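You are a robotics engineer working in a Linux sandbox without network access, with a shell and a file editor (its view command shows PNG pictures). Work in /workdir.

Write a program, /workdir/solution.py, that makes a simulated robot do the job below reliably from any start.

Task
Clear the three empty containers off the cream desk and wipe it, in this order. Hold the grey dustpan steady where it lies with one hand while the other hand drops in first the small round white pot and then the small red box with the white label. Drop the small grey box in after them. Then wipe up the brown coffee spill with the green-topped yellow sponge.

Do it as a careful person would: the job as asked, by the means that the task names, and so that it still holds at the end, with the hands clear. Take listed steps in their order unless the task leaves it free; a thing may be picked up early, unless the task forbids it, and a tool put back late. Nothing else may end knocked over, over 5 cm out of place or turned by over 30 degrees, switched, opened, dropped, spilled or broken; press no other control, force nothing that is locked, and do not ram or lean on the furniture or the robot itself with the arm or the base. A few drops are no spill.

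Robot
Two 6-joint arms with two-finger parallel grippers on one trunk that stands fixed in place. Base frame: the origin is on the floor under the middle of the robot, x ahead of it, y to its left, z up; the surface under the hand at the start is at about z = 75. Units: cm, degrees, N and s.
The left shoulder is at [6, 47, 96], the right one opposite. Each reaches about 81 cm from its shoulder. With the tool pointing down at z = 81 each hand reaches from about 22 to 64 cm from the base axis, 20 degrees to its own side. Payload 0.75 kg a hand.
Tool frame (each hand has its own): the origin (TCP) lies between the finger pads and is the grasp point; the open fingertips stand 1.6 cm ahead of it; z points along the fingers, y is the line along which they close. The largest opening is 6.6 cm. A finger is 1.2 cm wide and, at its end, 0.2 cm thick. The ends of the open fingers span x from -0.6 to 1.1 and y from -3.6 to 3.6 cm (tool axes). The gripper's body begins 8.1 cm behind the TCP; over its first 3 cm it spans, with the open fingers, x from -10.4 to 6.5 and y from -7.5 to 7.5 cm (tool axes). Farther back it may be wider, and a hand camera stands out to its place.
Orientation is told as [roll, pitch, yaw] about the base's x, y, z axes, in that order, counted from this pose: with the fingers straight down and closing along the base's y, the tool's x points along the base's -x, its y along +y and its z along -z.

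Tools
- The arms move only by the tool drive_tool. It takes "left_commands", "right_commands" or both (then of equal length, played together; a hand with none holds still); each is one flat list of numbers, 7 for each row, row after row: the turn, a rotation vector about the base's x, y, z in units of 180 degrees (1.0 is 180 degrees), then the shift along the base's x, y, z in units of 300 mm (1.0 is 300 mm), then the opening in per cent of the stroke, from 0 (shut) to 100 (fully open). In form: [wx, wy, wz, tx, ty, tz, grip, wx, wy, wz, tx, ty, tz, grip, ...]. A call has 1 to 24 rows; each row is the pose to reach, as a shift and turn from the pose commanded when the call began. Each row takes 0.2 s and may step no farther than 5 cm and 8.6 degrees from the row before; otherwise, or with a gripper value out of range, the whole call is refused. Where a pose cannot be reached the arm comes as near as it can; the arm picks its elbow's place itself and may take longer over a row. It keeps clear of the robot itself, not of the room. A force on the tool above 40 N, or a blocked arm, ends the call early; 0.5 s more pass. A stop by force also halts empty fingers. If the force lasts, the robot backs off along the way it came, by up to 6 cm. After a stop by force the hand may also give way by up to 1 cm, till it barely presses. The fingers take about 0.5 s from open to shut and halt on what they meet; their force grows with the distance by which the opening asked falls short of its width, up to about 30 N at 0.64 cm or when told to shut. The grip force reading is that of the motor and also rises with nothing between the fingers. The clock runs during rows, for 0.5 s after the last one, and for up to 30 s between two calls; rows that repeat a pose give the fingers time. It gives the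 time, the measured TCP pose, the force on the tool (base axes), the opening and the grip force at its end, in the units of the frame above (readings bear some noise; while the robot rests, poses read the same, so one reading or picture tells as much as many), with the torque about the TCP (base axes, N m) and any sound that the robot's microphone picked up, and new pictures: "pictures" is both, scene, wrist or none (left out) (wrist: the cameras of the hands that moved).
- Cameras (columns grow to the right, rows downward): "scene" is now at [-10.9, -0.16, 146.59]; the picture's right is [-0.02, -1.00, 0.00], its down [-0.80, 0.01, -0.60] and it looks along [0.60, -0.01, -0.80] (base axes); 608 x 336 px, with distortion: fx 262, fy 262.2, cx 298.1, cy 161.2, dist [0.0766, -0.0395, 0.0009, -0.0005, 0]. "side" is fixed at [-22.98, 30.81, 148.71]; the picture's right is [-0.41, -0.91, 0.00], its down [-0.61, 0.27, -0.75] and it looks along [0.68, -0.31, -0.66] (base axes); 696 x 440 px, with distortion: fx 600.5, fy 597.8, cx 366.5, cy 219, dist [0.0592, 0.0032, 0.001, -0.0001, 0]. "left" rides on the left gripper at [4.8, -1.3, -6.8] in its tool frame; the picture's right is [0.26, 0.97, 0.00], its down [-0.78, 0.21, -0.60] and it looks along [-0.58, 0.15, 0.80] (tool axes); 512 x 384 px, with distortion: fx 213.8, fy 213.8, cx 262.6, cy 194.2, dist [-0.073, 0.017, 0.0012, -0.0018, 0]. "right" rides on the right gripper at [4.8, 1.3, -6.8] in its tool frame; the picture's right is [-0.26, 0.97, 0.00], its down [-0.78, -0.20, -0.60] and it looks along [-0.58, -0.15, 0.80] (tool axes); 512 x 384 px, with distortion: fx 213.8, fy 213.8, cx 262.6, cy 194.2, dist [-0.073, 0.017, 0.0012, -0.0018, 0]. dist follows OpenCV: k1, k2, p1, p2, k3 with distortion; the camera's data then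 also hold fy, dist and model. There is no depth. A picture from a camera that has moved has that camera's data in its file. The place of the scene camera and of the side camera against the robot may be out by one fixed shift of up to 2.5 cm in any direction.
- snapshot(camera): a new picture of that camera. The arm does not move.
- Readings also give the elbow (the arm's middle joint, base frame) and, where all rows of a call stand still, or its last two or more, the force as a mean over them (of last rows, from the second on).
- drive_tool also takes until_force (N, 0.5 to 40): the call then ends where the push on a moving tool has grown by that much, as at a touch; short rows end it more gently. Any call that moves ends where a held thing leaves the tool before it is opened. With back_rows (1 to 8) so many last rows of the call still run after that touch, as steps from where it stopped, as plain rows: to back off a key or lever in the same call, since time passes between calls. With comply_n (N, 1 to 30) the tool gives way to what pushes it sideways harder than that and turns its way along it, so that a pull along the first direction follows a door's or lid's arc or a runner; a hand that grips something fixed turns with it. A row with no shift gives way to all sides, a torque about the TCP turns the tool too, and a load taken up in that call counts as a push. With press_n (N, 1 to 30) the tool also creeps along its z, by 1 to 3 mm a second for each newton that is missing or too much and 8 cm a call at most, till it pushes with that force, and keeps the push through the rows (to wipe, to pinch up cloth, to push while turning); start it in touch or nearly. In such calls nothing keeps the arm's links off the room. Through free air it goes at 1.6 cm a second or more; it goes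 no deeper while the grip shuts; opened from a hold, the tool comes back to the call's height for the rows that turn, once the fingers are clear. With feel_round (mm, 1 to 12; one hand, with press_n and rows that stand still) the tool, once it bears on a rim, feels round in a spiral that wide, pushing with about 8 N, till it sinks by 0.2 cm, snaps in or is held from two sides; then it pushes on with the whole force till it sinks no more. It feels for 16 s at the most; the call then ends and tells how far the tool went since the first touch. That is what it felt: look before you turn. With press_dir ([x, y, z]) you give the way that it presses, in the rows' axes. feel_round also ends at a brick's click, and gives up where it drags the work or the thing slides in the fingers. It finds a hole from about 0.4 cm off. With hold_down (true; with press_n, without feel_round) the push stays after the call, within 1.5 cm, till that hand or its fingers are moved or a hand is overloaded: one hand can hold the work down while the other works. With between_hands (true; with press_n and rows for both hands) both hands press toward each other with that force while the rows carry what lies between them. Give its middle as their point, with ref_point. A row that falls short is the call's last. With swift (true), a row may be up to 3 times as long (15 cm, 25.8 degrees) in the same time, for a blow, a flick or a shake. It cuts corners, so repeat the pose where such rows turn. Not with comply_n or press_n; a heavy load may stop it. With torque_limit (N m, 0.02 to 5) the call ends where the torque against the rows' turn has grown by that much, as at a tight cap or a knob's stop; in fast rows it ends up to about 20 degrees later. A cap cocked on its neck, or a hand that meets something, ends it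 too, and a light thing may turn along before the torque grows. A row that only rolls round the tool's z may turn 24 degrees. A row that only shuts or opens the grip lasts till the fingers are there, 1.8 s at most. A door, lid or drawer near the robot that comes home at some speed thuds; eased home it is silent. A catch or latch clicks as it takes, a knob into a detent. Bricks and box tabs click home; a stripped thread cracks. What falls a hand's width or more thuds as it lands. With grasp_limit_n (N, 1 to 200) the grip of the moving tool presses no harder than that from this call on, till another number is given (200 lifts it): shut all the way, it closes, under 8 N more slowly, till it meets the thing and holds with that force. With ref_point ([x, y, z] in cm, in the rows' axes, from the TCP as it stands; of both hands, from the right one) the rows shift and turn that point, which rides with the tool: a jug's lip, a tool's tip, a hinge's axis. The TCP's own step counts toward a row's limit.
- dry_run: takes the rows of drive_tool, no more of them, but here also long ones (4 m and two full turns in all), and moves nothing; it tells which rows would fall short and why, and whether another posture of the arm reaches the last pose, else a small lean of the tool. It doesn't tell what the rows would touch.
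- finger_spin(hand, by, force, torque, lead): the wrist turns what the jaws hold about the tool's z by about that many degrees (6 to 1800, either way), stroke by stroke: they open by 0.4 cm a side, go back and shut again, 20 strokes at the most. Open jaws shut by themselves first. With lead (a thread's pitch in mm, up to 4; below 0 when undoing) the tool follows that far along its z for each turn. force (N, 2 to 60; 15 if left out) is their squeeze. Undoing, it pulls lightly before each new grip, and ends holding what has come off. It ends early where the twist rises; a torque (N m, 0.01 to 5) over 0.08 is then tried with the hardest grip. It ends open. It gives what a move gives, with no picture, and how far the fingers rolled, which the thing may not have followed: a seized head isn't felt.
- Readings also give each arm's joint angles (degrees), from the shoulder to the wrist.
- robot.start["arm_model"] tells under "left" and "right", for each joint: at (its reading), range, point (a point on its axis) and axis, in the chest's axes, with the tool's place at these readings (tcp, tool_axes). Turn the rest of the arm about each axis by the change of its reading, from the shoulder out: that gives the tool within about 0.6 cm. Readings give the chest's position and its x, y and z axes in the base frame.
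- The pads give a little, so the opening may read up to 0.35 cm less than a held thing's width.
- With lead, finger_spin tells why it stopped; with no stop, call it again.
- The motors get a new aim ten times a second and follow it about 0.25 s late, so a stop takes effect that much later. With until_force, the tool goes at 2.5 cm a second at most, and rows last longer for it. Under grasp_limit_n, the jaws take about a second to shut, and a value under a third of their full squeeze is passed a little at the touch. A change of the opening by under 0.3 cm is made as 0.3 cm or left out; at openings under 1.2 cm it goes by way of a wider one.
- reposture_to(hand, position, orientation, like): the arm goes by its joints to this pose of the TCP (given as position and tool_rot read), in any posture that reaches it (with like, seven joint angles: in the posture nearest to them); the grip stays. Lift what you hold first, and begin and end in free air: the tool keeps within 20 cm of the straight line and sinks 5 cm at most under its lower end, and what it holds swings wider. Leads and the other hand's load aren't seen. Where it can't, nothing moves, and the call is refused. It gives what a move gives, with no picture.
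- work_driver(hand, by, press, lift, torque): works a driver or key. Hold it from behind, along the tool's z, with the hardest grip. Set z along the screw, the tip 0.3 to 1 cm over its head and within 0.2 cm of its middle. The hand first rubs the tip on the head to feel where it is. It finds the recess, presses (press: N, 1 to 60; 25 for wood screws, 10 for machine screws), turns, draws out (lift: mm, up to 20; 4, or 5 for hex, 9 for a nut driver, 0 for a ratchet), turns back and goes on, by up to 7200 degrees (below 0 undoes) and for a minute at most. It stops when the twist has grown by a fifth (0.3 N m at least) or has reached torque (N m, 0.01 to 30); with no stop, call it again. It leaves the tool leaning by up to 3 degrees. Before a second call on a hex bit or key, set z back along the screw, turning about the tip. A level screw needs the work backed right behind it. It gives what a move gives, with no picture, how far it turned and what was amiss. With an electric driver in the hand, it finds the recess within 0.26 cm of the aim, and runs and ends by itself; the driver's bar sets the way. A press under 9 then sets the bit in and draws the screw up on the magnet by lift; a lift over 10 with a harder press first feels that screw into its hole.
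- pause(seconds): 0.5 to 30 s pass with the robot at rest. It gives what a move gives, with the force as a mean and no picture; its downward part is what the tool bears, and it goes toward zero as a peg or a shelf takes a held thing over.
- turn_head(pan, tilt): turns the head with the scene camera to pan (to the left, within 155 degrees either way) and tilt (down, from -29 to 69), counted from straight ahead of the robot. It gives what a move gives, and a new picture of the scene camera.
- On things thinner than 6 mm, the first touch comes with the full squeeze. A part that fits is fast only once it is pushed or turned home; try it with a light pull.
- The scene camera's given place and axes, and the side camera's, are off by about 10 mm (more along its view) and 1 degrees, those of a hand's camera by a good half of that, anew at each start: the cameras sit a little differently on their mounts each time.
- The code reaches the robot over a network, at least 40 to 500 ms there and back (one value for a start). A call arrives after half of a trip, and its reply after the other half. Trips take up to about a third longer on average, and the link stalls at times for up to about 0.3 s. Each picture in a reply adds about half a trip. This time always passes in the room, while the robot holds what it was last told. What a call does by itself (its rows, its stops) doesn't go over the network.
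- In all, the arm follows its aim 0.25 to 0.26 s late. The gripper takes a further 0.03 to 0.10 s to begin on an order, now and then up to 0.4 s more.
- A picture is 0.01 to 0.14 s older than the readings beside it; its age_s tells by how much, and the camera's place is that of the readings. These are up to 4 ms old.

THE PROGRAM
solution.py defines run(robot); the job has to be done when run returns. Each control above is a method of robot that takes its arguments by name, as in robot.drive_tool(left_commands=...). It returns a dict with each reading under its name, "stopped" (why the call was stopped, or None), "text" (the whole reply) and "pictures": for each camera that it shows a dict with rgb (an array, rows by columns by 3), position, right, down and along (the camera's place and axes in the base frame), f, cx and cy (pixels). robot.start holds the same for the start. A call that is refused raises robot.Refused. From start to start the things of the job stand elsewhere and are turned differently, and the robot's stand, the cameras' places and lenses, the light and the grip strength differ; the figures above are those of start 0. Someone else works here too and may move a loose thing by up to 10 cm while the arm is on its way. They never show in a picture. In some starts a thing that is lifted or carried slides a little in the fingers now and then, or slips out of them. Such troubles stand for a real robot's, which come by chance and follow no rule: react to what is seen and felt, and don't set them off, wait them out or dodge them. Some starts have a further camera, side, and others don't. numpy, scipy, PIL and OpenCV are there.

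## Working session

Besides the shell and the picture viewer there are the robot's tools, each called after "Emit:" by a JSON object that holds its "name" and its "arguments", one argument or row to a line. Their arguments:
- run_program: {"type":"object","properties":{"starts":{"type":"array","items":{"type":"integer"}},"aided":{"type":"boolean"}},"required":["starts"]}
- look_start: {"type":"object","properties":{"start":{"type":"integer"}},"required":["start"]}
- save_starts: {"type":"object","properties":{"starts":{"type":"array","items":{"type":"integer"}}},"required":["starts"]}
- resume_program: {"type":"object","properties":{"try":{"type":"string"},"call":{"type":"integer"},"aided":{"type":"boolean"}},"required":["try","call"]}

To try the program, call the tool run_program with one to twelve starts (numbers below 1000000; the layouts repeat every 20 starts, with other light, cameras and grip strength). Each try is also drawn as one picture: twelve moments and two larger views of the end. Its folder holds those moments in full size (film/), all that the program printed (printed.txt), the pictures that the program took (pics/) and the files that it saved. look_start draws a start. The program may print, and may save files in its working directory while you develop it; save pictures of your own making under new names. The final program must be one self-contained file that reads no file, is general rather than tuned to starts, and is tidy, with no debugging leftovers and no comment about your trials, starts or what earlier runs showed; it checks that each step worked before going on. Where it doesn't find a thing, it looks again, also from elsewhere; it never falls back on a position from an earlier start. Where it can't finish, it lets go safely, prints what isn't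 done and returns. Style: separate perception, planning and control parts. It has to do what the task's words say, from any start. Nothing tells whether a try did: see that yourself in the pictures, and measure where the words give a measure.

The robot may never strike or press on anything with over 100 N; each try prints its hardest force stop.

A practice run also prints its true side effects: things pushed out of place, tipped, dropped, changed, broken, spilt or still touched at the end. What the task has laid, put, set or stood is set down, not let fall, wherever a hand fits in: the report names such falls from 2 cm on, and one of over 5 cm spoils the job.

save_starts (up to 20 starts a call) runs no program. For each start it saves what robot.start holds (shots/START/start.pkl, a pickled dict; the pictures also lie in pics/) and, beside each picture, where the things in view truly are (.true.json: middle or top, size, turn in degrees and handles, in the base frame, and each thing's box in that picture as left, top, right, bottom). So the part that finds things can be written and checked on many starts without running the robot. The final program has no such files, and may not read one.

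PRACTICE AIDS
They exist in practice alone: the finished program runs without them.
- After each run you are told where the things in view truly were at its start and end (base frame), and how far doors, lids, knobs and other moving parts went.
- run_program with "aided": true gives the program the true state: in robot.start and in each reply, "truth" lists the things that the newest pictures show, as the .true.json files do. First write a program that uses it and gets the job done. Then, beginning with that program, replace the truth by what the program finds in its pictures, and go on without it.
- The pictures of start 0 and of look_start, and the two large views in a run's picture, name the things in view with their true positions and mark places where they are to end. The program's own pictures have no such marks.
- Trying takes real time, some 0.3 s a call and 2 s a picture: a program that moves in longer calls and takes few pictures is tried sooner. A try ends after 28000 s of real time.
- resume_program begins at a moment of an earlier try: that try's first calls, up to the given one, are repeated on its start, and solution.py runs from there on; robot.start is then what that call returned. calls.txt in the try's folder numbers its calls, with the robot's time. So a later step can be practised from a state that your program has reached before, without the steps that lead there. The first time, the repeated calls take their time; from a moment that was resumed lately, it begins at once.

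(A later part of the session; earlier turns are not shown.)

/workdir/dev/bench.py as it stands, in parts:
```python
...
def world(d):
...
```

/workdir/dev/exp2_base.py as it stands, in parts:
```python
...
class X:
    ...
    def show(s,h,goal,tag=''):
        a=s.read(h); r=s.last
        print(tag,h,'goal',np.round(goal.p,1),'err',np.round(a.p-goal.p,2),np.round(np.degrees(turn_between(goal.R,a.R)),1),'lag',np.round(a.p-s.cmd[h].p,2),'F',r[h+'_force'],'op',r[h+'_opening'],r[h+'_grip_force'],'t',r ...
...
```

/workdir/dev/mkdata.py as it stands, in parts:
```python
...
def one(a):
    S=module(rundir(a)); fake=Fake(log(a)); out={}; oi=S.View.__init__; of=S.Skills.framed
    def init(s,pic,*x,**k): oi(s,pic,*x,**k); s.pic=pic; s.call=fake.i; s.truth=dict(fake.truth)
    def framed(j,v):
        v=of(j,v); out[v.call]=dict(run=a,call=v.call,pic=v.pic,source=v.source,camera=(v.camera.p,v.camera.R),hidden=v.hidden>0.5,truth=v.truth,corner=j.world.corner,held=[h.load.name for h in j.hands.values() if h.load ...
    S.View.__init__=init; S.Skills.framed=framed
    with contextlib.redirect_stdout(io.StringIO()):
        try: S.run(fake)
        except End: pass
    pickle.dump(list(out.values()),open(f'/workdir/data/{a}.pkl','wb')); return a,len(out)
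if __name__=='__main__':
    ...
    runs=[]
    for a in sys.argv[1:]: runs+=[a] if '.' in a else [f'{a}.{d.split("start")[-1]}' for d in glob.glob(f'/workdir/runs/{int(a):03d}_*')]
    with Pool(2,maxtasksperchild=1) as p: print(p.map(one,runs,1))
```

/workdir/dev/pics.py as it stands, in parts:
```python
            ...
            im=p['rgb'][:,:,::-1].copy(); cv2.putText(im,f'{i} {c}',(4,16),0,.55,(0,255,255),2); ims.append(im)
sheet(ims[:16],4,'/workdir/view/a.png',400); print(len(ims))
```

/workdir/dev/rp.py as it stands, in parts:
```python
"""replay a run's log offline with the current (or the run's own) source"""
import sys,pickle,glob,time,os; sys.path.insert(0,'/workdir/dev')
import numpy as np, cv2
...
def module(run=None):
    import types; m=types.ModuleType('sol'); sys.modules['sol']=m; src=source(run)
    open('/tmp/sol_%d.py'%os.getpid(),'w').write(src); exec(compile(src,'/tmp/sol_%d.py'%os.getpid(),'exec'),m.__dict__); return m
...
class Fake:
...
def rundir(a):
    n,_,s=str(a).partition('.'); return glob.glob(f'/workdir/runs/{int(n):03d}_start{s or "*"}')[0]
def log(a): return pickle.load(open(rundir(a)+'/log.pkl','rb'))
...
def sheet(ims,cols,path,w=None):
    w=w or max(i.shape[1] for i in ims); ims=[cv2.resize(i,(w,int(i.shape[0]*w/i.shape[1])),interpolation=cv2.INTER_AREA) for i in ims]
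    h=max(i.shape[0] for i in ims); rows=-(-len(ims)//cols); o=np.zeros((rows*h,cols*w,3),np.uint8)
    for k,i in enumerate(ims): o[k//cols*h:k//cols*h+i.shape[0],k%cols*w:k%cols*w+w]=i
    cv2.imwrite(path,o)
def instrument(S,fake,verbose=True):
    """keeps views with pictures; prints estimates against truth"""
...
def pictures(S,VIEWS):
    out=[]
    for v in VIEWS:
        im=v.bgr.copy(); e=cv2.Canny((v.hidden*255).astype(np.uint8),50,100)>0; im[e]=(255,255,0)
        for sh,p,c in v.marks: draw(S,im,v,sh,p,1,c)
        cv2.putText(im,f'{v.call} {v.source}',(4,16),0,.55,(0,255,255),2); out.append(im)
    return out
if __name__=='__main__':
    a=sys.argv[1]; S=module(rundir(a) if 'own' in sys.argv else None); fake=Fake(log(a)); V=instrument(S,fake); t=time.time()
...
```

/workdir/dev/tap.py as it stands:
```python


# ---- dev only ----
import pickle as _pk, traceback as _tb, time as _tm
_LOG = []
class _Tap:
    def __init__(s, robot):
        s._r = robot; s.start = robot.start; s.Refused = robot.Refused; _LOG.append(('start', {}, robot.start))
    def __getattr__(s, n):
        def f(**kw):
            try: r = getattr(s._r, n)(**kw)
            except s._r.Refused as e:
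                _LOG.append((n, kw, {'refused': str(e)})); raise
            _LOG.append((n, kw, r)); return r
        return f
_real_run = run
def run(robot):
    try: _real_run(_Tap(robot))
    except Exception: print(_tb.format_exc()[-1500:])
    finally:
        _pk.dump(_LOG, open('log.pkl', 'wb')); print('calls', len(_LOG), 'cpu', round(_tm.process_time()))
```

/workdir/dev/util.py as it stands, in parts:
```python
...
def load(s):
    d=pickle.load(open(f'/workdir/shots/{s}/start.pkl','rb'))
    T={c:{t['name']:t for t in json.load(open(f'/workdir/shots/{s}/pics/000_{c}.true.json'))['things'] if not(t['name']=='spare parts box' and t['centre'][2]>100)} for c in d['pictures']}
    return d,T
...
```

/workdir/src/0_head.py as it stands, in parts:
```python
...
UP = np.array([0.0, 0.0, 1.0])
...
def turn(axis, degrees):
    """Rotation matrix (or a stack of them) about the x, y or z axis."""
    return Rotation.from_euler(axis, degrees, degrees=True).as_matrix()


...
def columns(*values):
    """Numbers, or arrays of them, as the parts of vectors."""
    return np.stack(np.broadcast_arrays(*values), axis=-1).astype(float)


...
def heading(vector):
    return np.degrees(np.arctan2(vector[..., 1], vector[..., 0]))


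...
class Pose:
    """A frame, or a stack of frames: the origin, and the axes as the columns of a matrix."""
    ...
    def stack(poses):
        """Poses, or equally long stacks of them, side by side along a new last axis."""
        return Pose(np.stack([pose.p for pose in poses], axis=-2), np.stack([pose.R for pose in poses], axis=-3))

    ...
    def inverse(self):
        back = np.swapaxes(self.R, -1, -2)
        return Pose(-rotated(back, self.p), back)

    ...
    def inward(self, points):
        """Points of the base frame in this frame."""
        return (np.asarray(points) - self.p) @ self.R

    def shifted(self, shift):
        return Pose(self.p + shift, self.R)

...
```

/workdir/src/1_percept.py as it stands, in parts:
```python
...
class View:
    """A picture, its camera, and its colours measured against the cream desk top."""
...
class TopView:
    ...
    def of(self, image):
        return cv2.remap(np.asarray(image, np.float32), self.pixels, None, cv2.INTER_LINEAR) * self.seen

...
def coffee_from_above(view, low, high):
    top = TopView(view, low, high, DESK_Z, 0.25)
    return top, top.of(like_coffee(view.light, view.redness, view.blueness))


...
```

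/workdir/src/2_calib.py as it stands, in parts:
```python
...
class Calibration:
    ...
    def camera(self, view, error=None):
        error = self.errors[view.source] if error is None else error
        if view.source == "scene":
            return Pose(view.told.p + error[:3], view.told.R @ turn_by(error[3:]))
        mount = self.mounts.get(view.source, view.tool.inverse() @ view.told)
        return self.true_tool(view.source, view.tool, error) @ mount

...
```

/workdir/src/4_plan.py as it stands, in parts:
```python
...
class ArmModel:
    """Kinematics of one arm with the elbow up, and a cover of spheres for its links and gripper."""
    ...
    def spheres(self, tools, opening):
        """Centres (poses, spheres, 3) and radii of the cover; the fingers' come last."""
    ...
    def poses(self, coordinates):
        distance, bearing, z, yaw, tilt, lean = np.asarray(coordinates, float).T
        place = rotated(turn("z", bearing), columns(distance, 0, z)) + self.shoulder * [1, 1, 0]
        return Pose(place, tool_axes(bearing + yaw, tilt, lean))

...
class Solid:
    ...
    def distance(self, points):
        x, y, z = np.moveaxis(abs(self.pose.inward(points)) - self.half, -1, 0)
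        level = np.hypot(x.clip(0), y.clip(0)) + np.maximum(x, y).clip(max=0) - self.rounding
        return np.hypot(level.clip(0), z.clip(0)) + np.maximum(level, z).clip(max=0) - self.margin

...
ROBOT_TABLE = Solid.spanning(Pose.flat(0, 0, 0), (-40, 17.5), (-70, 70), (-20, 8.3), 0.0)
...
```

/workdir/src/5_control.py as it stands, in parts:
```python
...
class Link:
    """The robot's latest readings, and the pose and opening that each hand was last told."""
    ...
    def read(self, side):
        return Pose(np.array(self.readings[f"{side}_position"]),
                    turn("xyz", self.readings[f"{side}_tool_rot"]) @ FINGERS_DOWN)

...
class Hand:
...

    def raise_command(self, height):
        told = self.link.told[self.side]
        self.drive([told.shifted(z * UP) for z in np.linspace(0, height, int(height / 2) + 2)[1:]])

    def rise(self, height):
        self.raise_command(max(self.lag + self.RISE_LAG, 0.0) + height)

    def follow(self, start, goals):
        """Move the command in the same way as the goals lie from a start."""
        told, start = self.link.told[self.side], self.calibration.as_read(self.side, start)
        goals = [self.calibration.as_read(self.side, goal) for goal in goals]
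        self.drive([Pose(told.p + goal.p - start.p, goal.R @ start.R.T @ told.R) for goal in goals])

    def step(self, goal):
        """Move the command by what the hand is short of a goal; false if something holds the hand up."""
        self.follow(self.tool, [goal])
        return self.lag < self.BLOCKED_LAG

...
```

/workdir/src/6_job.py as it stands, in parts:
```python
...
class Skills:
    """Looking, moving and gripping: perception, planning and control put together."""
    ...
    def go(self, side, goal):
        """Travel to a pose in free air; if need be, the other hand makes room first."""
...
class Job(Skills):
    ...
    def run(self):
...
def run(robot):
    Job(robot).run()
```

```bash
cd /workdir; export OMP_NUM_THREADS=1 OPENBLAS_NUM_THREADS=1; cat > dev/trace.py <<'E'
"""python dev/trace.py RUN... : replay with the run's own source; writes RUN/trace.txt, view sheets and benchmark data"""
import sys; sys.path.insert(0,'/workdir/dev')
from rp import *
import io,contextlib,inspect
def one(a):
    S=module(rundir(a)); fake=Fake(log(a)); V=instrument(S,fake); out={}; oi=S.View.__init__; of=S.Skills.framed; oc=S.Link._call
    def init(s,pic,*x,**k): oi(s,pic,*x,**k); s.pic=pic; s.truth=dict(fake.truth)
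    def framed(j,v):
        v=of(j,v); out[v.call]=dict(run=a,call=v.call,pic=v.pic,source=v.source,camera=(v.camera.p,v.camera.R),hidden=v.hidden>0.5,truth=v.truth,corner=j.world.corner,held=[h.load.name for h in j.hands.values() if h.load]); return v
    def call(s,side,rows,opt):
        try: return oc(s,side,rows,opt)
        finally:
            if fake.i<len(fake.L):
                r=s.readings; rd=s.read(side); t=rows[-1]; f=r[side+'_force']; fr=sys._getframe(); st=[]
                while fr: st.append(fr.f_code.co_name); fr=fr.f_back
                st=[x for x in st[1:st.index('persist') if 'persist' in st else st.index('leave') if 'leave' in st else 6] if x not in('drive','<lambda>','raise_command','follow','step','travel')][:2]
                print(f"{fake.i:3d} {side[0]} n{len(rows):2d} t{r['t']:4.0f} {rd.p[0]:5.1f} {rd.p[1]:5.1f} {rd.p[2]:5.1f} lag {rd.p[0]-t.p[0]:4.1f} {rd.p[1]-t.p[1]:4.1f} {rd.p[2]-t.p[2]:4.1f} F {f[0]:.0f} {f[1]:.0f} {f[2]:.0f} op {r[side+'_opening']:.2f} g{r[side+'_grip_force']:.0f} {'<'.join(st)} {'OUT' if 'out of reach' in r['text'] else ''} {(r['stopped'] or '')[11:65]}")
    S.View.__init__=init; S.Skills.framed=framed; S.Link._call=call
    with open(rundir(a)+'/trace.txt','w') as f, contextlib.redirect_stdout(f):
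        try: S.run(fake)
        except End as e: print('END',e)
    os.makedirs(rundir(a)+'/marked',exist_ok=True)
    for v,im in zip(V,pictures(S,V)): cv2.imwrite(rundir(a)+f'/marked/{v.call:03d}.jpg',im)
    if fake.truth: pickle.dump(list(out.values()),open(f'/workdir/data/{a}.pkl','wb'))
    return a,open(rundir(a)+'/trace.txt').read().count('END')
if __name__=='__main__':
    from multiprocessing import Pool
    runs=[]
    for a in sys.argv[1:]: runs+=[a] if '.' in a else [f'{a}.{d.split("start")[-1]}' for d in sorted(glob.glob(f'/workdir/runs/{int(a):03d}_*'))]
    with Pool(2,maxtasksperchild=1) as p: print('diverged:',[a for a,e in p.map(one,runs,1) if e])
E
cat > dev/show.py <<'E'
"""python dev/show.py RUN:CALL,CALL ... -> view/a.png"""
import sys; sys.path.insert(0,'/workdir/dev')
from rp import *
ims=[]
for x in sys.argv[1:]:
    a,cs=x.split(':')
    for c in cs.split(','):
        lo,_,hi=c.partition('-')
        for f in sorted(glob.glob(rundir(a)+'/marked/*.jpg')):
            if int(lo)<=int(f[-7:-4])<=int(hi or lo):
                im=cv2.imread(f); cv2.putText(im,a,(4,34),0,.5,(0,255,255),1); ims.append(im)
n=len(ims); cols=min(n,3 if n<7 else 4); sheet(ims,cols,'/workdir/view/a.png',500 if cols<4 else 400)
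E
time python dev/trace.py 15; for s in 24 26 32 29 30; do echo == $s; grep -B2 -A1 -E "scrub" runs/015_start$s/trace.txt | cut -c1-150; done
```

```text
diverged: []
== 24
131 l n 3 t 197  46.0  22.4  77.5 lag -0.3  0.3  0.3 F -4 3 5 op 2.13 g9 set_opening<grip  
132 l n 4 t 199  45.5  22.7  81.5 lag -0.8  0.6 -1.8 F 0 0 -9 op 1.85 g10 rise<wipe  
133 l n18 t 204  29.3  18.5  81.1 lag -0.2  0.5 -0.7 F 10 -12 -7 op 1.85 g10 go<scrub  
134 l n 1 t 204  29.7  17.4  80.8 lag -0.0  0.0  0.9 F 2 -1 5 op 1.85 g9 descend<scrub  
135 l n 1 t 205  29.4  17.9  78.0 lag -0.0 -0.0  0.8 F 1 -2 6 op 1.85 g10 descend<scrub  
136 l n 1 t 206  29.5  17.9  77.3 lag -0.1 -0.0  1.0 F -1 0 13 op 1.87 g10 descend<scrub  
137 l n 1 t 207  29.4  18.0  77.2 lag -0.1  0.0  1.1 F -7 7 15 op 1.85 g10 descend<scrub  
138 l n24 t 212  31.3  19.6  76.9 lag -0.4 -0.3  0.8 F -10 4 8 op 1.85 g8 scrub<wipe  
139 l n24 t 218  29.2  16.0  76.8 lag  0.3  0.3  0.7 F -0 5 7 op 1.83 g6 scrub<wipe  
140 l n24 t 223  30.9  15.5  76.7 lag -0.4 -0.2  0.6 F -1 -2 8 op 1.80 g6 scrub<wipe  
141 l n24 t 226  31.8  16.3  76.7 lag -5.9 -5.9  0.6 F -1 2 2 op 1.87 g4 scrub<wipe  row 11 (left hand): the held thing left the tool; the 
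142 l n17 t 228  31.4  15.6  76.7 lag -1.5 -1.4  0.7 F 0 -3 1 op 1.89 g5 scrub<wipe  row 3 (left hand): the held thing left the tool; the c
143 l n15 t 229  28.8  13.6  76.7 lag -4.0 -3.5  0.7 F -0 2 2 op 1.83 g3 scrub<wipe  row 3 (left hand): the held thing left the tool; the c
144 l n12 t 230  30.2  14.5  76.7 lag -2.7 -2.6  0.6 F 4 -4 2 op 1.76 g6 scrub<wipe  row 3 (left hand): the held thing left the tool; the c
145 l n10 t 232  32.6  16.4  76.7 lag -0.2 -0.6  0.6 F -3 2 2 op 1.85 g4 scrub<wipe  row 2 (left hand): the held thing left the tool; the c
146 l n 8 t 232  33.3  16.9  76.7 lag  0.4 -0.1  0.6 F 4 -2 2 op 1.85 g4 scrub<wipe  row 2 (left hand): the held thing left the tool; the c
147 l n 7 t 234  34.2  17.6  76.7 lag  1.3  0.6  0.6 F 4 17 16 op 1.61 g0 scrub<wipe  
148 l n 4 t 236  32.3  17.2  80.8 lag -0.6  0.2 -1.7 F -0 0 -10 op 1.74 g2 rise<scrub  
Setback: the sponge is not held.
== 26
152 l n 3 t 220  48.2  20.9  77.2 lag -0.1 -0.0  1.1 F -12 7 4 op 2.19 g10 set_opening<grip  
153 l n 4 t 221  47.7  21.4  81.9 lag -0.5  0.5 -1.0 F -1 2 -9 op 1.89 g9 rise<wipe  
154 l n11 t 224  34.2  18.2  81.5 lag -0.1  0.3  0.0 F 12 -11 -5 op 1.89 g9 go<scrub  
155 l n 1 t 225  34.5  17.5  80.2 lag  0.1 -0.2  1.4 F 2 -3 5 op 1.89 g9 descend<scrub  
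156 l n 1 t 226  34.3  18.0  77.6 lag  0.0 -0.2  1.4 F -3 2 5 op 1.89 g9 descend<scrub  
157 l n 1 t 226  34.2  18.0  77.0 lag -0.1 -0.1  1.7 F -4 4 14 op 1.89 g9 descend<scrub  
158 l n 1 t 227  34.2  18.0  76.9 lag -0.1 -0.0  1.9 F -10 11 17 op 1.89 g10 descend<scrub  
159 l n 1 t 228  34.3  18.0  76.9 lag -0.1  0.0  2.1 F -15 15 21 op 1.89 g9 descend<scrub  
160 l n24 t 233  32.4  15.5  76.5 lag -4.0 -4.5  1.7 F 4 -4 4 op 1.84 g7 scrub<wipe  row 21 (left hand): the held thing left the tool; the 
161 l n24 t 234  33.0  15.9  76.5 lag -3.1 -1.8  1.7 F 4 -6 2 op 1.84 g8 scrub<wipe  row 3 (left hand): the held thing left the tool; the c
162 l n24 t 235  35.2  17.9  76.5 lag  1.9  2.8  1.7 F 4 -5 2 op 1.94 g5 scrub<wipe  row 4 (left hand): the held thing left the tool; the c
163 l n24 t 237  35.3  18.0  76.5 lag  0.6  1.6  1.7 F 6 -6 4 op 1.73 g7 scrub<wipe  row 3 (left hand): the held thing left the tool; the c
164 l n24 t 238  35.2  17.6  76.5 lag -2.8 -2.2  1.7 F -6 11 15 op 1.94 g8 scrub<wipe  row 2 (left hand): the held thing left the tool; the c
165 l n24 t 239  34.9  17.1  76.5 lag -4.2 -4.2  1.7 F 4 18 24 op 1.59 g0 scrub<wipe  row 3 (left hand): the held thing left the tool; the c
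Setback: the sponge is not held.
== 32
131 l n 3 t 195  51.5  16.6  77.3 lag -0.4  0.0  0.1 F 4 -4 6 op 2.32 g8 set_opening<grip  
132 l n 3 t 196  50.8  17.1  80.5 lag -1.1  0.6 -2.5 F -1 0 -8 op 1.91 g9 rise<wipe  
133 l n15 t 200  33.3  17.2  80.4 lag -0.4  0.6 -1.1 F 9 -12 -7 op 1.90 g9 go<scrub  
134 l n 1 t 201  34.0  16.2  80.4 lag -0.0  0.3  0.4 F 3 -2 4 op 1.90 g9 descend<scrub  
135 l n 1 t 202  33.8  16.5  77.9 lag  0.0  0.2  0.5 F 2 -2 7 op 1.90 g9 descend<scrub  
136 l n 1 t 203  33.7  16.5  77.1 lag  0.1  0.1  0.9 F 0 1 13 op 1.91 g9 descend<scrub  
137 l n 1 t 204  33.7  16.5  77.0 lag  0.1  0.0  1.1 F -1 2 14 op 1.90 g9 descend<scrub  
138 l n 1 t 204  33.6  16.5  76.8 lag  0.1  0.0  1.1 F -5 7 15 op 1.90 g9 descend<scrub  
139 l n24 t 209  33.6  16.6  76.6 lag -0.7 -0.6  0.9 F -6 2 2 op 1.99 g7 scrub<wipe  row 18 (left hand): the held thing left the tool; the 
140 l n24 t 211  31.9  14.8  76.7 lag -4.7 -2.8  1.0 F -1 3 -0 op 1.82 g6 scrub<wipe  row 4 (left hand): the held thing left the tool; the c
141 l n24 t 212  33.7  16.3  76.6 lag -3.6 -2.0  0.9 F 8 -7 -1 op 2.70 g2 scrub<wipe  row 6 (left hand): the force on the tool passed its li
Setback: the sponge is not held.
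== 29
128 l n 3 t 206  47.0  18.0  77.4 lag -0.2  0.2  0.3 F -5 5 6 op 2.34 g8 set_opening<grip  
129 l n 4 t 207  46.5  18.3  81.1 lag -0.7  0.5 -2.1 F 6 -4 -8 op 1.93 g9 rise<wipe  
130 l n 8 t 210  28.7  18.4  81.0 lag -0.3  0.4 -0.6 F 11 -11 -6 op 1.88 g9 go<scrub  
131 l n 1 t 211  29.3  17.7  80.5 lag -0.0  0.1  0.9 F 3 -2 6 op 1.88 g9 descend<scrub  
132 l n 1 t 212  29.0  18.0  77.6 lag -0.1  0.2  0.6 F -2 4 7 op 1.89 g9 descend<scrub  
133 l n 1 t 212  29.0  18.0  77.2 lag -0.2  0.2  0.9 F -6 8 18 op 1.90 g10 descend<scrub  
134 l n 1 t 214  29.0  18.0  77.2 lag -0.2  0.2  1.1 F -9 11 21 op 1.90 g10 descend<scrub  
135 l n 1 t 215  29.0  17.9  77.1 lag -0.2  0.2  1.2 F -12 14 24 op 1.90 g9 descend<scrub  
136 l n24 t 221  29.1  17.5  76.8 lag -0.9 -0.9  0.9 F -2 1 3 op 1.78 g6 scrub<wipe  row 24 (left hand): the held thing left the tool; the 
137 l n24 t 222  30.4  18.5  76.8 lag  0.3  1.8  0.9 F 3 -0 3 op 1.78 g6 scrub<wipe  row 3 (left hand): the held thing left the tool; the c
138 l n24 t 224  30.4  18.3  76.7 lag  5.1  5.0  0.9 F 6 -6 6 op 1.76 g5 scrub<wipe  row 5 (left hand): the held thing left the tool; the c
139 l n24 t 225  29.7  16.8  76.8 lag -1.3 -0.5  0.9 F 4 -7 1 op 1.76 g6 scrub<wipe  row 3 (left hand): the force on the tool passed its li
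Setback: stopped in row 3 (left hand): the force on the tool passed its limit at 40 N (the readings are from after the stop); the commanded pose is no
== 30
149 l n 3 t 230  54.2  17.2  77.0 lag -0.2 -0.5  0.9 F -9 6 4 op 2.43 g8 set_opening<grip  
150 l n 4 t 231  53.8  17.6  81.2 lag -0.6 -0.1 -1.7 F 2 -2 -8 op 2.73 g5 rise<wipe  
151 l n 8 t 234  33.7  17.6  81.5 lag -0.2  0.0 -0.0 F 11 -11 -5 op 2.10 g7 go<scrub  
152 l n 1 t 234  34.2  17.2  80.6 lag  0.0 -0.4  1.7 F 3 -0 5 op 1.89 g8 descend<scrub  
153 l n 1 t 235  33.9  17.6  77.7 lag -0.0 -0.4  1.7 F -1 1 6 op 1.89 g8 descend<scrub  
154 l n 1 t 236  34.0  17.5  77.0 lag -0.0 -0.6  1.9 F -1 -0 12 op 1.89 g8 descend<scrub  
155 l n 1 t 237  33.9  17.5  76.9 lag -0.0 -0.7  2.0 F -5 4 14 op 1.89 g8 descend<scrub  
156 l n24 t 242  35.8  19.2  76.7 lag -0.2 -1.0  1.8 F -6 1 7 op 1.86 g8 scrub<wipe  
157 l n24 t 248  31.6  14.0  76.6 lag  0.5 -0.2  1.7 F 2 4 9 op 1.80 g6 scrub<wipe  
158 l n24 t 252  33.7  14.1  76.6 lag -7.4 -8.2  1.7 F 4 -5 3 op 1.80 g6 scrub<wipe  row 16 (left hand): the held thing left the tool; the 
159 l n24 t 254  33.7  14.1  76.7 lag -7.3 -8.3  1.8 F 3 -4 4 op 1.80 g6 scrub<wipe  row 3 (left hand): the held thing left the tool; the c
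160 l n24 t 255  34.6  14.7  76.6 lag -5.9 -6.9  1.7 F 3 -4 3 op 1.77 g5 scrub<wipe  row 4 (left hand): the force on the tool passed its li
Setback: stopped in row 4 (left hand): the force on the tool passed its limit at 42 N (the readings are from after the stop); the commanded pose is no
real	3m6.016s
user	5m45.583s
sys	0m6.779s
```

```bash
cd /workdir && grep -l press_n runs/*/solution.py; grep -h press_n runs/*/calls.txt | cut -c1-200 | head -5; python - <<'E'
import sys; sys.path.insert(0,'dev')
from rp import *
L=log('15.24'); print(L[138][2]['text'][:900]); print([k for k in L[138][2]])
E
python dev/show.py 15.29:145-151 15.26:170 15.24:153 15.32:146 ; ls runs/015_start29/marked runs/015_start26/marked runs/015_start24/marked runs/015_start32/marked | tr '\n' ' ' | sed 's/.jpg//g'
```

```text
runs/004_start0/solution.py
t: 211.9
left_position: [31.26, 19.56, 76.87]
left_tool_rot: [0.8, 0.8, -45.5]
left_force: [-9.7, 4.2, 8.4]
left_torque: [-0.39, -0.2, 0.04]
left_opening: 1.85
left_grip_force: 7.9
left_joint angles: [47.8, 26.5, 0.0, 114.6, -1.2, 39.8, 3.2]
left_elbow: [18.59, 33.1, 120.2]
right_position: [24.93, -34.87, 113.74]
right_tool_rot: [1.4, 2.4, 31.5]
right_force: [2.5, 1.5, 0.5]
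right_torque: [0.05, 0.0, 0.04]
right_opening: 6.47
right_grip_force: 0.0
right_joint angles: [31.4, -22.0, 0.0, 97.2, 1.4, 107.2, 0.3]
right_elbow: [1.11, -50.0, 125.98]
left joints allow a turn about the tool's z of: [180.0, -170.0]
chest position: [-0.01, -0.0, 95.99]
chest axes: [[1.0, 0.0, 0.0001], [0.0, 1.0, 0.0001], [-0.0001, -0.0001, 1.0]]
head pan, tilt: [0.0, 52.0]
['stopped', 'text', 't', 'left_position', 'left_tool_rot', 'left_force', 'left_torque', 'left_opening', 'left_grip_force', 'left_joint angles', 'left_elbow', 'right_position', 'right_tool_rot', 'right_force', 'right_torque', 'right_opening', 'right_grip_force', 'right_joint angles', 'right_elbow', "left joints allow a turn about the tool's z of", 'chest position', 'chest axes', 'head pan, tilt', 'truth', 'pictures']
runs/015_start24/marked: 005 007 009 011 013 016 018 020 022 024 025 027 032 040 045 061 062 064 069 085 090 093 098 106 115 116 117 121 126 151 153 155 157 159 161 163 166 168 170 172  runs/015_start26/marked: 005 007 009 011 013 016 018 020 022 024 025 027 032 040 045 061 062 064 069 085 090 093 098 108 110 112 114 119 128 137 138 139 142 147 168 170 172 174 176 178 180 183 185 187 189  runs/015_start29/marked: 005 007 009 011 013 016 018 020 022 024 025 027 032 040 045 061 062 064 069 085 090 092 098 106 115 116 118 123 150  runs/015_start32/marked: 005 007 009 011 013 016 018 020 022 024 025 027 032 040 045 061 062 064 069 086 091 093 098 106 117 118 121 126 144 146 148 150 152 154 156 159 161 163 165 
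```

```bash
cd /workdir && python - <<'E'
import sys; sys.path.insert(0,'dev')
from rp import *
ims=[]
for a,c in (('15.29',116),('15.29',150),('15.30',171),('15.21',152),('15.23',174),('15.24',153),('15.26',170),('15.32',146)):
    L=log(a); c=max(i for i in range(c+2) if i<len(L) and 'scene' in L[i][2].get('pictures',{})); im=L[c][2]['pictures']['scene']['rgb'][120:270,150:330,::-1]
    im=cv2.resize(im,None,fx=2,fy=2,interpolation=cv2.INTER_CUBIC); cv2.putText(im,f'{a}/{c}',(4,16),0,.55,(0,255,255),2); ims.append(im)
sheet(ims,4,'view/a.png')
E
grep -n -B3 -A8 press_n runs/004_start0/solution.py | head -50; grep -i -E "press|wipe" runs/004_start0/printed.txt | head -20; for s in 21 23; do grep -E "scrub" runs/015_start$s/trace.txt | cut -c1-120; done
```

```text
158-                down(c,R,(79,78)); x.by('left',[0,0,0],grip=100,hold=3);x.by('left',[0,0,8],step=1.5)
159-        R=tool_axes(0)
160-        x.go('left',T([44,26.7,83],R),n=0); down([44,26.7],R,(80,78.8,78))
161:        x.by('left',[0,0,0],hold=4,press_n=4); 
162-        for d in (-12,12,-12,12):
163:            r=x.by('left',[d,0,0],step=1.2,press_n=4); print(r['text'].split('right_position')[0][-200:] if d<0 else ''); r=x.snap('side','wipe'); print(truth(r,'sponge'))
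164-        x.by('left',[0,0,8],step=1.5); x.snap('side','end'); x.snap('left','end')
165-    finally:
166-        x.save()
133 l n10 t 257  38.9  22.6  80.9 lag -0.3  0.4 -0.7 F 14 -10 -7 op 1.86 g9 go<scrub  
134 l n 1 t 258  39.5  22.1  80.5 lag -0.0  0.2  0.7 F 4 -2 5 op 1.86 g9 descend<scrub  
135 l n 1 t 259  39.1  22.2  77.8 lag -0.1  0.1  0.7 F 1 -0 6 op 1.86 g9 descend<scrub  
136 l n 1 t 260  39.1  22.3  77.1 lag -0.2  0.2  0.9 F -8 7 12 op 1.86 g9 descend<scrub  
137 l n 1 t 262  39.1  22.3  77.0 lag -0.4  0.2  1.1 F -13 9 15 op 1.86 g9 descend<scrub  
138 l n24 t 267  39.6  22.2  76.8 lag -0.4 -0.6  0.8 F -4 -2 7 op 1.84 g8 scrub<wipe  
139 l n24 t 273  40.1  21.2  76.8 lag  0.2  0.6  0.8 F -5 7 8 op 1.81 g7 scrub<wipe  
140 l n24 t 279  39.1  18.0  76.7 lag -0.4 -0.3  0.7 F -3 -1 7 op 1.77 g6 scrub<wipe  
141 l n24 t 285  43.3  23.6  76.6 lag  0.2  0.5  0.6 F 1 4 6 op 1.77 g6 scrub<wipe  
142 l n 2 t 286  41.6  21.2  76.6 lag  0.1  0.6  0.6 F -10 10 6 op 1.77 g6 scrub<wipe  
143 l n 4 t 288  40.8  21.3  81.0 lag -0.7  0.6 -1.3 F -2 2 -8 op 1.75 g5 rise<scrub  
155 l n 8 t 251  33.7  22.7  80.8 lag -0.3  0.4 -0.8 F 13 -9 -5 op 1.94 g8 go<scrub  
156 l n 1 t 252  34.2  22.1  80.2 lag -0.1  0.1  0.5 F 4 -2 5 op 1.94 g9 descend<scrub  
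157 l n 1 t 253  33.8  22.4  77.8 lag -0.2  0.2  0.4 F 1 -2 6 op 1.97 g9 descend<scrub  
158 l n 1 t 254  33.9  22.4  77.1 lag -0.3  0.2  0.6 F -5 4 15 op 1.97 g9 descend<scrub  
159 l n 1 t 255  33.9  22.3  77.0 lag -0.4  0.2  0.7 F -13 10 17 op 1.97 g8 descend<scrub  
160 l n24 t 260  34.5  22.6  76.8 lag -0.4 -0.2  0.5 F -7 1 7 op 1.92 g8 scrub<wipe  
161 l n24 t 266  34.9  21.0  76.7 lag  0.1  0.6  0.5 F 2 4 7 op 1.92 g7 scrub<wipe  
162 l n24 t 272  34.4  18.7  76.7 lag -0.7 -0.1  0.5 F -8 4 7 op 1.92 g8 scrub<wipe  
163 l n24 t 277  39.0  23.9  76.7 lag  0.1  0.5  0.5 F -6 8 7 op 1.89 g8 scrub<wipe  
164 l n 2 t 279  37.2  21.5  76.7 lag  0.1  0.5  0.4 F -3 6 8 op 1.89 g7 scrub<wipe  
165 l n 4 t 280  36.4  21.8  81.0 lag -0.7  0.7 -1.5 F -3 1 -9 op 1.81 g6 rise<scrub  
```

View /workdir/view/a.png

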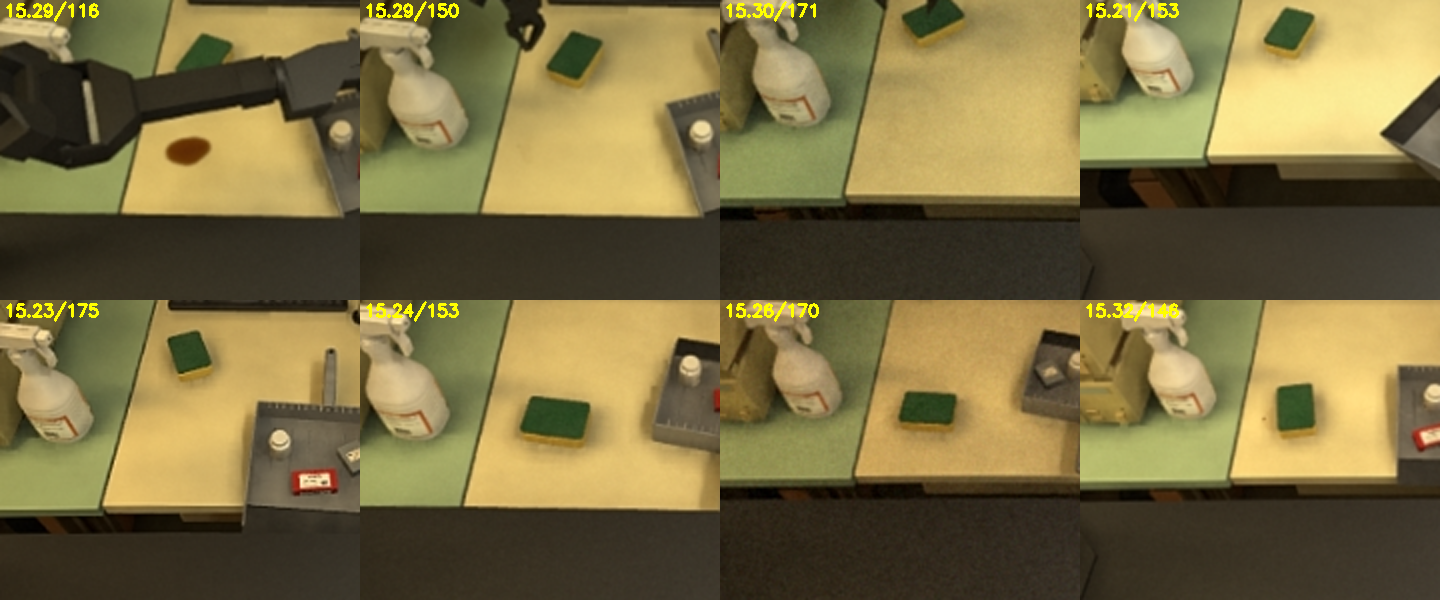

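```bash
cd /workdir && cat > dev/x2.py <<'E'

def shot(j, title):
    r = j.link.robot.snapshot(camera='scene'); h = j.hands['left']
    t = [t for t in r.get('truth', []) if t['name'] == 'sponge']
    v = j.framed(View(r['pictures']['scene'])); m = j.world.spill.mean(axis=0)[:2]
    top, c = coffee_from_above(v, m - 7, m + 7)
    print(title, 'op', h.opening, j.link.readings['left_grip_force'], 'stain', round(float((c > 0.4).sum()) / 16, 1), round(float(c.sum()) / 16, 1), 'seen', round(top.seen.mean(), 2), 'rel', t and h.tool.inward(t[0]['centre']).round(1))

def experiment(j):
    side = 'left'; hand = j.hands[side]; held = hand.load.grasp.held; home = hand.load.origin
    st = lambda s: print('  ', s, 'z', round((hand.tool @ held).p[2] - home.p[2], 2), 'lag', round(hand.lag, 2), 'F', j.link.readings['left_force'])
    space = j.space(side); stain = j.world.spill
    off = stain.mean(axis=0) - space.arm.shoulder; d = np.linalg.norm(off[:2]); b = heading(off)
    span = b + np.degrees(np.arange(-7, 7.1, 1.0) / d)
    tool = held.inverse().shifted(held.inverse().p * [-0.5, -0.5, 0])
    for k, dz in enumerate((1.3, 0.9, 0.6, 0.3, 0.0)):
        arc = Pose(space.arm.poses(columns(d, span, home.p[2] + dz, 0, 0, 0)).p, turn("z", span - heading(-held.R[0]))) @ tool
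        above = arc[0].shifted(3 * UP)
        j.go(side, above)
        for h in (1.8, 0.8, 0.0): hand.step(arc[0].shifted(h * UP))
        st(f'dz {dz} down')
        hand.follow(arc[0], list(arc[::2]) + [arc[-1]]); st('stroke')
        hand.rise(3.5)
        j.go(side, (home @ held.inverse()).shifted(5 * UP)); shot(j, f'dz {dz}')
E
python dev/mkres.py 15.24 133 dev/x2.py; sed -n '134,135p' runs/015_start24/calls.txt | cut -c1-100
```

```text
END log ends
134 204.3 s drive_tool
135 205.0 s drive_tool
```

Emit:
{"name": "resume_program", "arguments": {
  "try": "015_start24",
  "call": 133,
  "aided": true
}}

```text
start 24: the program ran to its end; ended at 275 s after 40 calls; force stops 0; side effects: sponge is still touched; picture: runs/016_start24/film.png
truly, at the start (base frame, cm): dustpan middle [34.8, -13.9, 78.2], turned -11.0 degrees; tablet pot middle [47.7, 8.1, 77.5], turned -10.0 degrees; spare parts box middle [37.9, 8.4, 75.9], turned 4.0 degrees; washer box middle [58.9, 1.9, 76.0], turned 18.0 degrees; sponge middle [43.8, 20.6, 76.6]; alcohol spray bottle trigger middle [34.7, 30.5, 94.5], turned to -0.0 degrees (shut 0.0, open 20.0); alcohol spray bottle middle [35.2, 33.5, 87.0], turned 80.0 degrees; short stack detector power switch middle [30.0, 44.0, 91.8], turned to -7.0 degrees (shut -7.0, open 7.0); short stack detector zero key middle [30.3, 48.0, 93.6], slid to -0.0 (shut 0.0, open 0.3); short stack detector lamp key middle [30.3, 48.0, 91.4], slid to -0.0 (shut 0.0, open 0.3); printer power switch middle [61.1, -0.5, 119.8], turned to 7.0 degrees (shut -7.0, open 7.0); short stack pump power switch middle [30.0, 44.0, 78.2], turned to -7.0 degrees (shut -7.0, open 7.0); printer paper tray middle [70.3, 11.5, 117.4],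 slid to 0.0 (shut 0.0, open 17.0); short stack pump test key middle [30.3, 48.0, 80.0], slid to -0.0 (shut 0.0, open 0.3); short stack pump run key middle [30.3, 48.0, 77.8], slid to -0.0 (shut 0.0, open 0.3); spare leak tray middle [54.1, 53.0, 110.9], turned -129.0 degrees
truly, at the end (base frame, cm): dustpan middle [34.6, -13.8, 78.2], turned -11.0 degrees; tablet pot middle [43.8, -6.8, 77.9], turned 3.0 degrees; spare parts box middle [39.4, -14.2, 76.3], turned -90.0 degrees; washer box middle [41.9, -23.1, 76.4], turned 73.0 degrees; sponge middle [43.4, 20.5, 82.2]; alcohol spray bottle middle [35.2, 33.5, 87.0], turned 80.0 degrees; alcohol spray bottle trigger middle [34.7, 30.5, 94.5], turned to -0.0 degrees (shut 0.0, open 20.0); short stack pump power switch middle [30.0, 44.0, 78.2], turned to -7.0 degrees (shut -7.0, open 7.0); short stack detector power switch middle [30.0, 44.0, 91.8], turned to -7.0 degrees (shut -7.0, open 7.0); short stack pump test key middle [30.3, 48.0, 80.0], slid to -0.0 (shut 0.0, open 0.3); short stack pump run key middle [30.3, 48.0, 77.8], slid to -0.0 (shut 0.0, open 0.3); short stack detector lamp key middle [30.3, 48.0, 91.4], slid to -0.0 (shut 0.0, open 0.3); short stack detector zero key middle [30.3, 48.0, 93.6], slid to -0.0 (shut 0.0, open 0.3); keyboard middle [71.0, 3.0, 76.3], turned -90.0 degrees; degasser power switch middle [30.0, 44.9, 104.9], turned to -7.0 degrees (shut -7.0, open 7.0); computer power key middle [45.9, -49.5, 85.0], slid to -0.0 (shut 0.0, open 0.3)
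truly, parts that move: alcohol spray bottle trigger turns from 0 (shut) to 20 (open) degrees: -0 at the start, -0 to -0 on the way, -0 at the end; short stack detector power switch turns from -7 (shut) to 7 (open) degrees: -7 at the start, -7 to -7 on the way, -7 at the end; short stack detector zero key slides from 0 (shut) to 3 (open) mm: -0 at the start, -0 to -0 on the way, -0 at the end; short stack detector lamp key slides from 0 (shut) to 3 (open) mm: -0 at the start, -0 to -0 on the way, -0 at the end; printer power switch turns from -7 (shut) to 7 (open) degrees: 7 at the start, 7 to 7 on the way, 7 at the end; short stack pump power switch turns from -7 (shut) to 7 (open) degrees: -7 at the start, -7 to -7 on the way, -7 at the end; printer paper tray slides from 0 (shut) to 170 (open) mm: 0 at the start, 0 to 0 on the way, 0 at the end; short stack pump test key slides from 0 (shut) to 3 (open) mm: -0 at the start, -0 to -0 on the way, -0 at the end
   dz 1.3 down z 1.39 lag 0.71 F [1.9, -1.6, 5.7]
   stroke z 1.09 lag 0.42 F [2.3, -2.4, 4.8]
dz 1.3 op 1.85 9.4 stain 21.2 20.5 seen 1.0 rel [-3.  -1.1  1.8]
   dz 0.9 down z 0.76 lag 0.63 F [-2.0, 2.4, 5.8]
   stroke z 0.52 lag 0.4 F [-2.8, 0.8, 5.5]
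dz 0.9 op 1.85 9.1 stain 11.8 11.2 seen 1.0 rel [-3.  -1.1  1.8]
   dz 0.6 down z 0.56 lag 0.76 F [-1.2, 1.4, 7.6]
   stroke z 0.34 lag 0.54 F [-2.8, -0.9, 5.5]
dz 0.6 op 1.85 9.4 stain 4.5 4.2 seen 1.0 rel [-3.  -1.1  1.8]
   dz 0.3 down z 0.13 lag 0.66 F [-5.1, 8.7, 7.0]
   stroke z 0.02 lag 0.54 F [-5.3, 1.2, 5.7]
dz 0.3 op 1.85 9.7 stain 0.9 0.9 seen 1.0 rel [-3.1 -1.2  1.8]
   dz 0.0 down z 0.01 lag 0.73 F [-4.3, 5.1, 9.0]
   stroke z -0.03 lag 0.7 F [-8.4, 5.2, 5.8]
dz 0.0 op 1.85 9.0 stain 0.7 0.6 seen 1.0 rel [-3.  -1.2  1.8]
calls 41 cpu 1
```

```bash
cd /workdir && grep -v -E "^    " runs/015_start25/trace.txt | sed -n '/^ 6[0-9] /,/^ 9[0-9] /p' | cut -c1-140; python dev/show.py 15.25:62-84
```

```text
 60 l n 6 t 116  32.4  -8.7  87.2 lag -0.4  0.5 -3.2 F -1 2 -9 op 4.90 g0 rise<withdraw  
 61 l n 3 t 118  32.4  -8.7  87.5 lag -0.3  0.5 -2.9 F 2 -7 -6 op 6.60 g0 set_opening<withdraw  
[62] place left white e+0.3,+0.4,+0.3,+0 s0.90 c1.00  IN PAN
 64 l n 9 t 124  23.4   8.1  86.2 lag -0.2  0.3 -1.3 F 8 -16 -4 op 6.60 g0 go<take  
[65] close left red box ('red b e+0.5,+0.2,-0.1,-0', 'vs exp', array([ 0.02, -0.1 , -0.11]), 0.2)
 66 l n 1 t 126  23.9   7.5  85.8 lag  0.1  0.2  0.1 F 3 -4 5 op 6.60 g0 descend<take  
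 67 l n 1 t 127  23.7   7.4  83.8 lag  0.1  0.2  0.7 F 2 -2 7 op 6.60 g0 descend<take  
 68 l n 1 t 128  23.5   7.3  81.9 lag  0.0  0.2  0.6 F 2 -3 6 op 6.60 g0 descend<take  
 69 l n 1 t 129  23.4   7.3  81.6 lag -0.1  0.3  0.5 F -3 4 6 op 6.60 g0 descend<take  
[70] close left red box ('red b e+0.4,+0.2,-0.1,-0', 'vs exp', array([-0.03,  0.03,  0.03]), 0.0)
 71 l n 1 t 131  23.5   7.2  80.0 lag -0.2  0.4  0.5 F -2 4 6 op 6.60 g0 descend<take  
 72 l n 1 t 132  23.6   7.0  79.7 lag -0.1  0.4  1.5 F -0 1 6 op 6.60 g0 descend<take OUT 
 73 l n 1 t 134  23.6   7.0  79.6 lag  0.1  0.2  1.7 F 1 1 6 op 6.60 g0 descend<take OUT 
 74 l n 1 t 135  23.6   7.0  79.6 lag  0.1  0.2  1.9 F 0 1 6 op 6.60 g0 descend<take OUT 
 75 l n 1 t 136  23.6   7.0  79.6 lag  0.1  0.2  1.9 F -0 2 5 op 6.60 g0 descend<take OUT 
 76 l n 1 t 137  23.6   7.0  79.5 lag  0.1  0.2  1.9 F -1 2 5 op 6.60 g0 descend<take OUT 
Setback: the left hand met something on its way down.
 77 l n 5 t 139  23.3   7.7  87.0 lag -0.2  0.7 -2.3 F -0 1 -10 op 6.60 g0 rise<recover  
[78] place scene red b e-0.9,-0.7,-0.0,+56 s0.48 c0.88  
 79 l n12 t 144  24.0   6.8  86.5 lag -0.0  0.4 -0.6 F -8 16 -1 op 6.60 g0 go<take  
[80] close left red box None
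[80] place left red b e+0.5,+0.3,-0.2,+0 s1.00 c1.00  
Setback: the red box is not where it was.
 82 l n13 t 151  23.6   9.4  85.3 lag -0.1  0.3 -1.7 F 7 -16 -4 op 6.60 g0 go<take  
[83] close left red box ('red b e+0.5,+0.2,-0.1,+0', 'vs exp', array([ 0.01, -0.13,  0.05]), -0.2)
 84 l n 1 t 153  23.9   8.7  85.1 lag -0.0  0.2 -0.7 F 4 -7 3 op 6.60 g0 descend<take  
 85 l n 1 t 154  23.8   8.5  83.4 lag  0.0  0.1 -0.3 F 2 -3 6 op 6.60 g0 descend<take  
 86 l n 1 t 155  23.9   8.6  81.7 lag  0.1  0.1 -0.3 F 1 -1 6 op 6.60 g0 descend<take  
 87 l n 1 t 156  23.8   8.6  81.4 lag  0.1  0.1 -0.3 F 2 -2 6 op 6.60 g0 descend<take  
[88] close left red box ('red b e+0.5,+0.2,-0.1,+0', 'vs exp', array([0.02, 0.05, 0.04]), -0.0)
 89 l n 1 t 158  23.8   8.5  80.1 lag  0.1  0.1  0.2 F 1 -4 7 op 6.60 g0 descend<take OUT 
 90 l n 1 t 159  23.8   8.5  80.0 lag -0.1  0.1  1.2 F 1 -2 6 op 6.60 g0 descend<take OUT 
```

View /workdir/view/a.png

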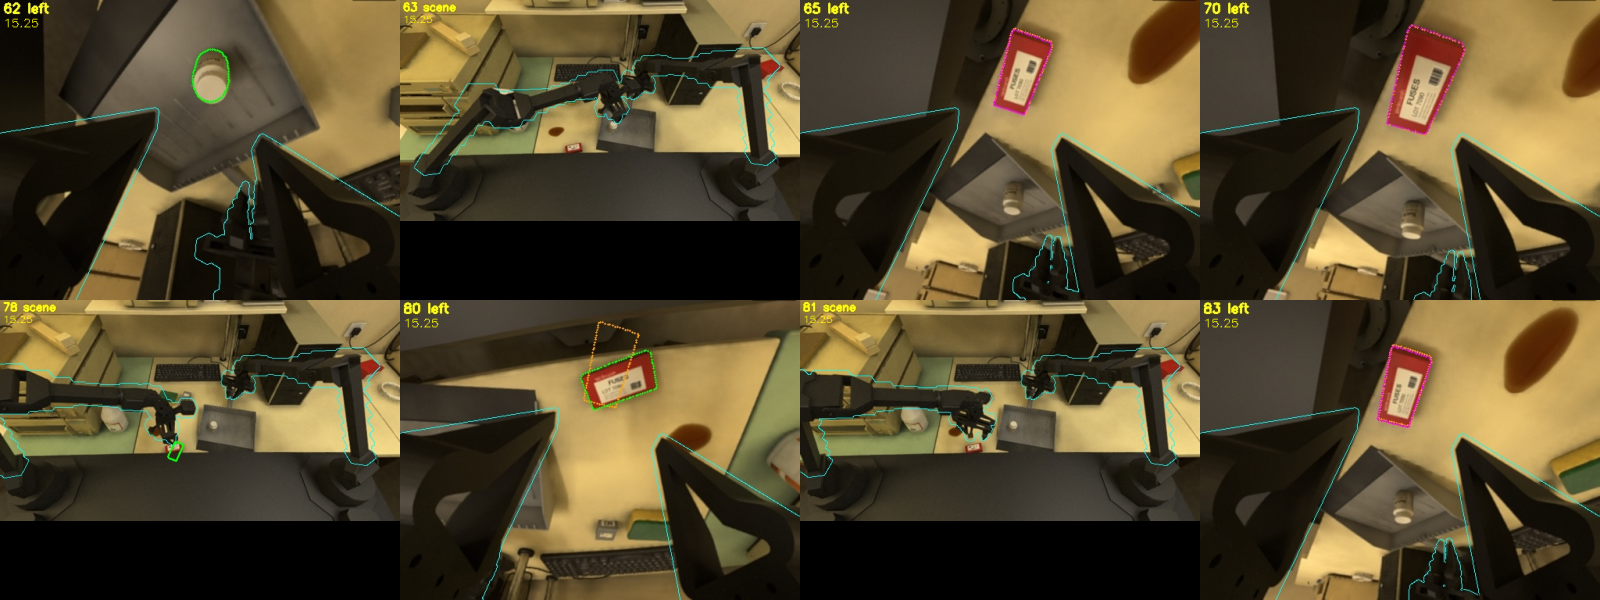

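```bash
cd /workdir && python - <<'E'
import sys; sys.path.insert(0,'dev')
from rp import *
S=module()
for a in sorted(glob.glob('runs/015*')):
    L=log('15.'+a[-2:]); seen=0
    for i,(n,k,r) in enumerate(L):
        if 'out of reach' in r.get('text',''):
            side='left' if 'left_commands' in k else 'right'
            if seen==0: print(a[-2:],i,[l for l in r['text'].split('\n') if 'out of reach' in l][0][:330])
            seen+=1
            arm=S.ArmModel(side,L[0][2]); p=S.Pose(np.array(r[side+'_position']),S.turn('xyz',r[side+'_tool_rot'])@S.FINGERS_DOWN)
            c,rad=arm.spheres(S.Pose.stack([p]),6.6); d=S.ROBOT_TABLE.distance(c[0])-rad; j=d[12:].argmin()+12
            if a[-2:]!='25' or i in(76,92,108,124,140): print('   ',a[-2:],i,side,r[side+'_position'],r[side+'_tool_rot'],'gap',d[j].round(1),j,c[0,j].round(1))
E
grep -n -i "dry" runs/008_start5/printed.txt | head -5; tail -30 runs/008_start5/printed.txt | cut -c1-220
```

```text
25 72 left hand out of reach, approached as far as the arm can: row 1 (row 1: the arm would meet the robot's body; short by 0.9 cm and 0.0 degrees)
    25 76 left [23.57, 7.01, 79.54] [-6.3, -11.6, -75.3] gap 0.5 43 [19.5  6.9 84.1]
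    25 92 left [23.8, 8.54, 79.99] [-1.4, -9.0, -76.1] gap 0.5 43 [19.5  8.2 84.2]
    25 108 left [23.16, 8.99, 80.68] [-9.7, -25.0, -72.7] gap 0.5 42 [19.3  9.2 83.3]
    25 124 left [23.26, 8.64, 80.71] [-8.4, -23.2, -73.3] gap 0.6 42 [19.4  8.8 83.3]
29 2 right hand out of reach, approached as far as the arm can: row 6 (row 6: joint 5 at its end (1 is at the shoulder); short by 0.6 cm and 0.0 degrees)
    29 2 right [34.57, -7.82, 112.45] [0.1, -0.3, 0.1] gap 32.2 39 [ 34.3 -11.2 111.3]
30 79 right hand out of reach, approached as far as the arm can: row 23 (row 23: the arm is stretched; short by 0.6 cm and 2.0 degrees)
    30 79 right [36.36, 2.38, 96.49] [-1.1, -6.6, 4.2] gap 21.5 33 [36.   5.7 95.3]
left 0 0 0 76.9 100 x limit (np.float64(20.6), "robot's body")
left -77 0 0 76.9 100 x limit (np.float64(24.1), "robot's body")
left -77 0 0 76.9 70 x limit (np.float64(24.1), "robot's body")
left -77 22 0 76.9 100 x limit (np.float64(24.5), "robot's body")
left -77 22 0 76.9 70 x limit (np.float64(24.5), "robot's body")
left -77 0 -10 77.2 100 x limit (np.float64(23.3), "robot's body")
left -77 0 -10 77.2 70 x limit (np.float64(23.3), "robot's body")
left -77 0 -20 77.4 100 x limit (np.float64(22.2), "robot's body")
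left -77 0 -20 77.4 70 x limit (np.float64(22.2), "robot's body")
left -90 0 0 76.9 100 x limit (np.float64(23.8), "robot's body")
left -90 0 0 79 100 x limit (np.float64(23.5), "robot's body")
left -90 0 0 81 100 x limit (np.float64(22.7), "robot's body")
left -90 0 0 83 100 x limit (np.float64(21.7), "robot's body")
left -90 0 0 85 100 x limit every row is in reach
left -90 0 0 87 100 x limit every row is in reach
left 0 30 0 76.9 100 x limit (np.float64(27.6), "robot's body")
left 0 30 0 80 100 x limit (np.float64(22.3), "robot's body")
left 0 30 0 84 100 x limit (np.float64(18.1), "robot's body")
right 0 0 0 80 100 x limit (np.float64(19.5), "robot's body")
right 0 15 0 80 100 x limit (np.float64(20.4), "robot's body")
right 0 30 0 80 100 x limit (np.float64(22.3), "robot's body")
right 0 45 0 80 100 x limit (np.float64(28.4), "robot's body")
right 90 0 0 76.9 100 x limit (np.float64(23.8), "robot's body")
{'stopped': None, 'text': "right hand would fall short: row 11, 12, 13, 14, 15, 16, 17, 18, 19, 20, 21 (row 11: the arm would meet the robot's body; short by 0.8 cm and 0.0 degrees; no clear posture reaches the last pose
```

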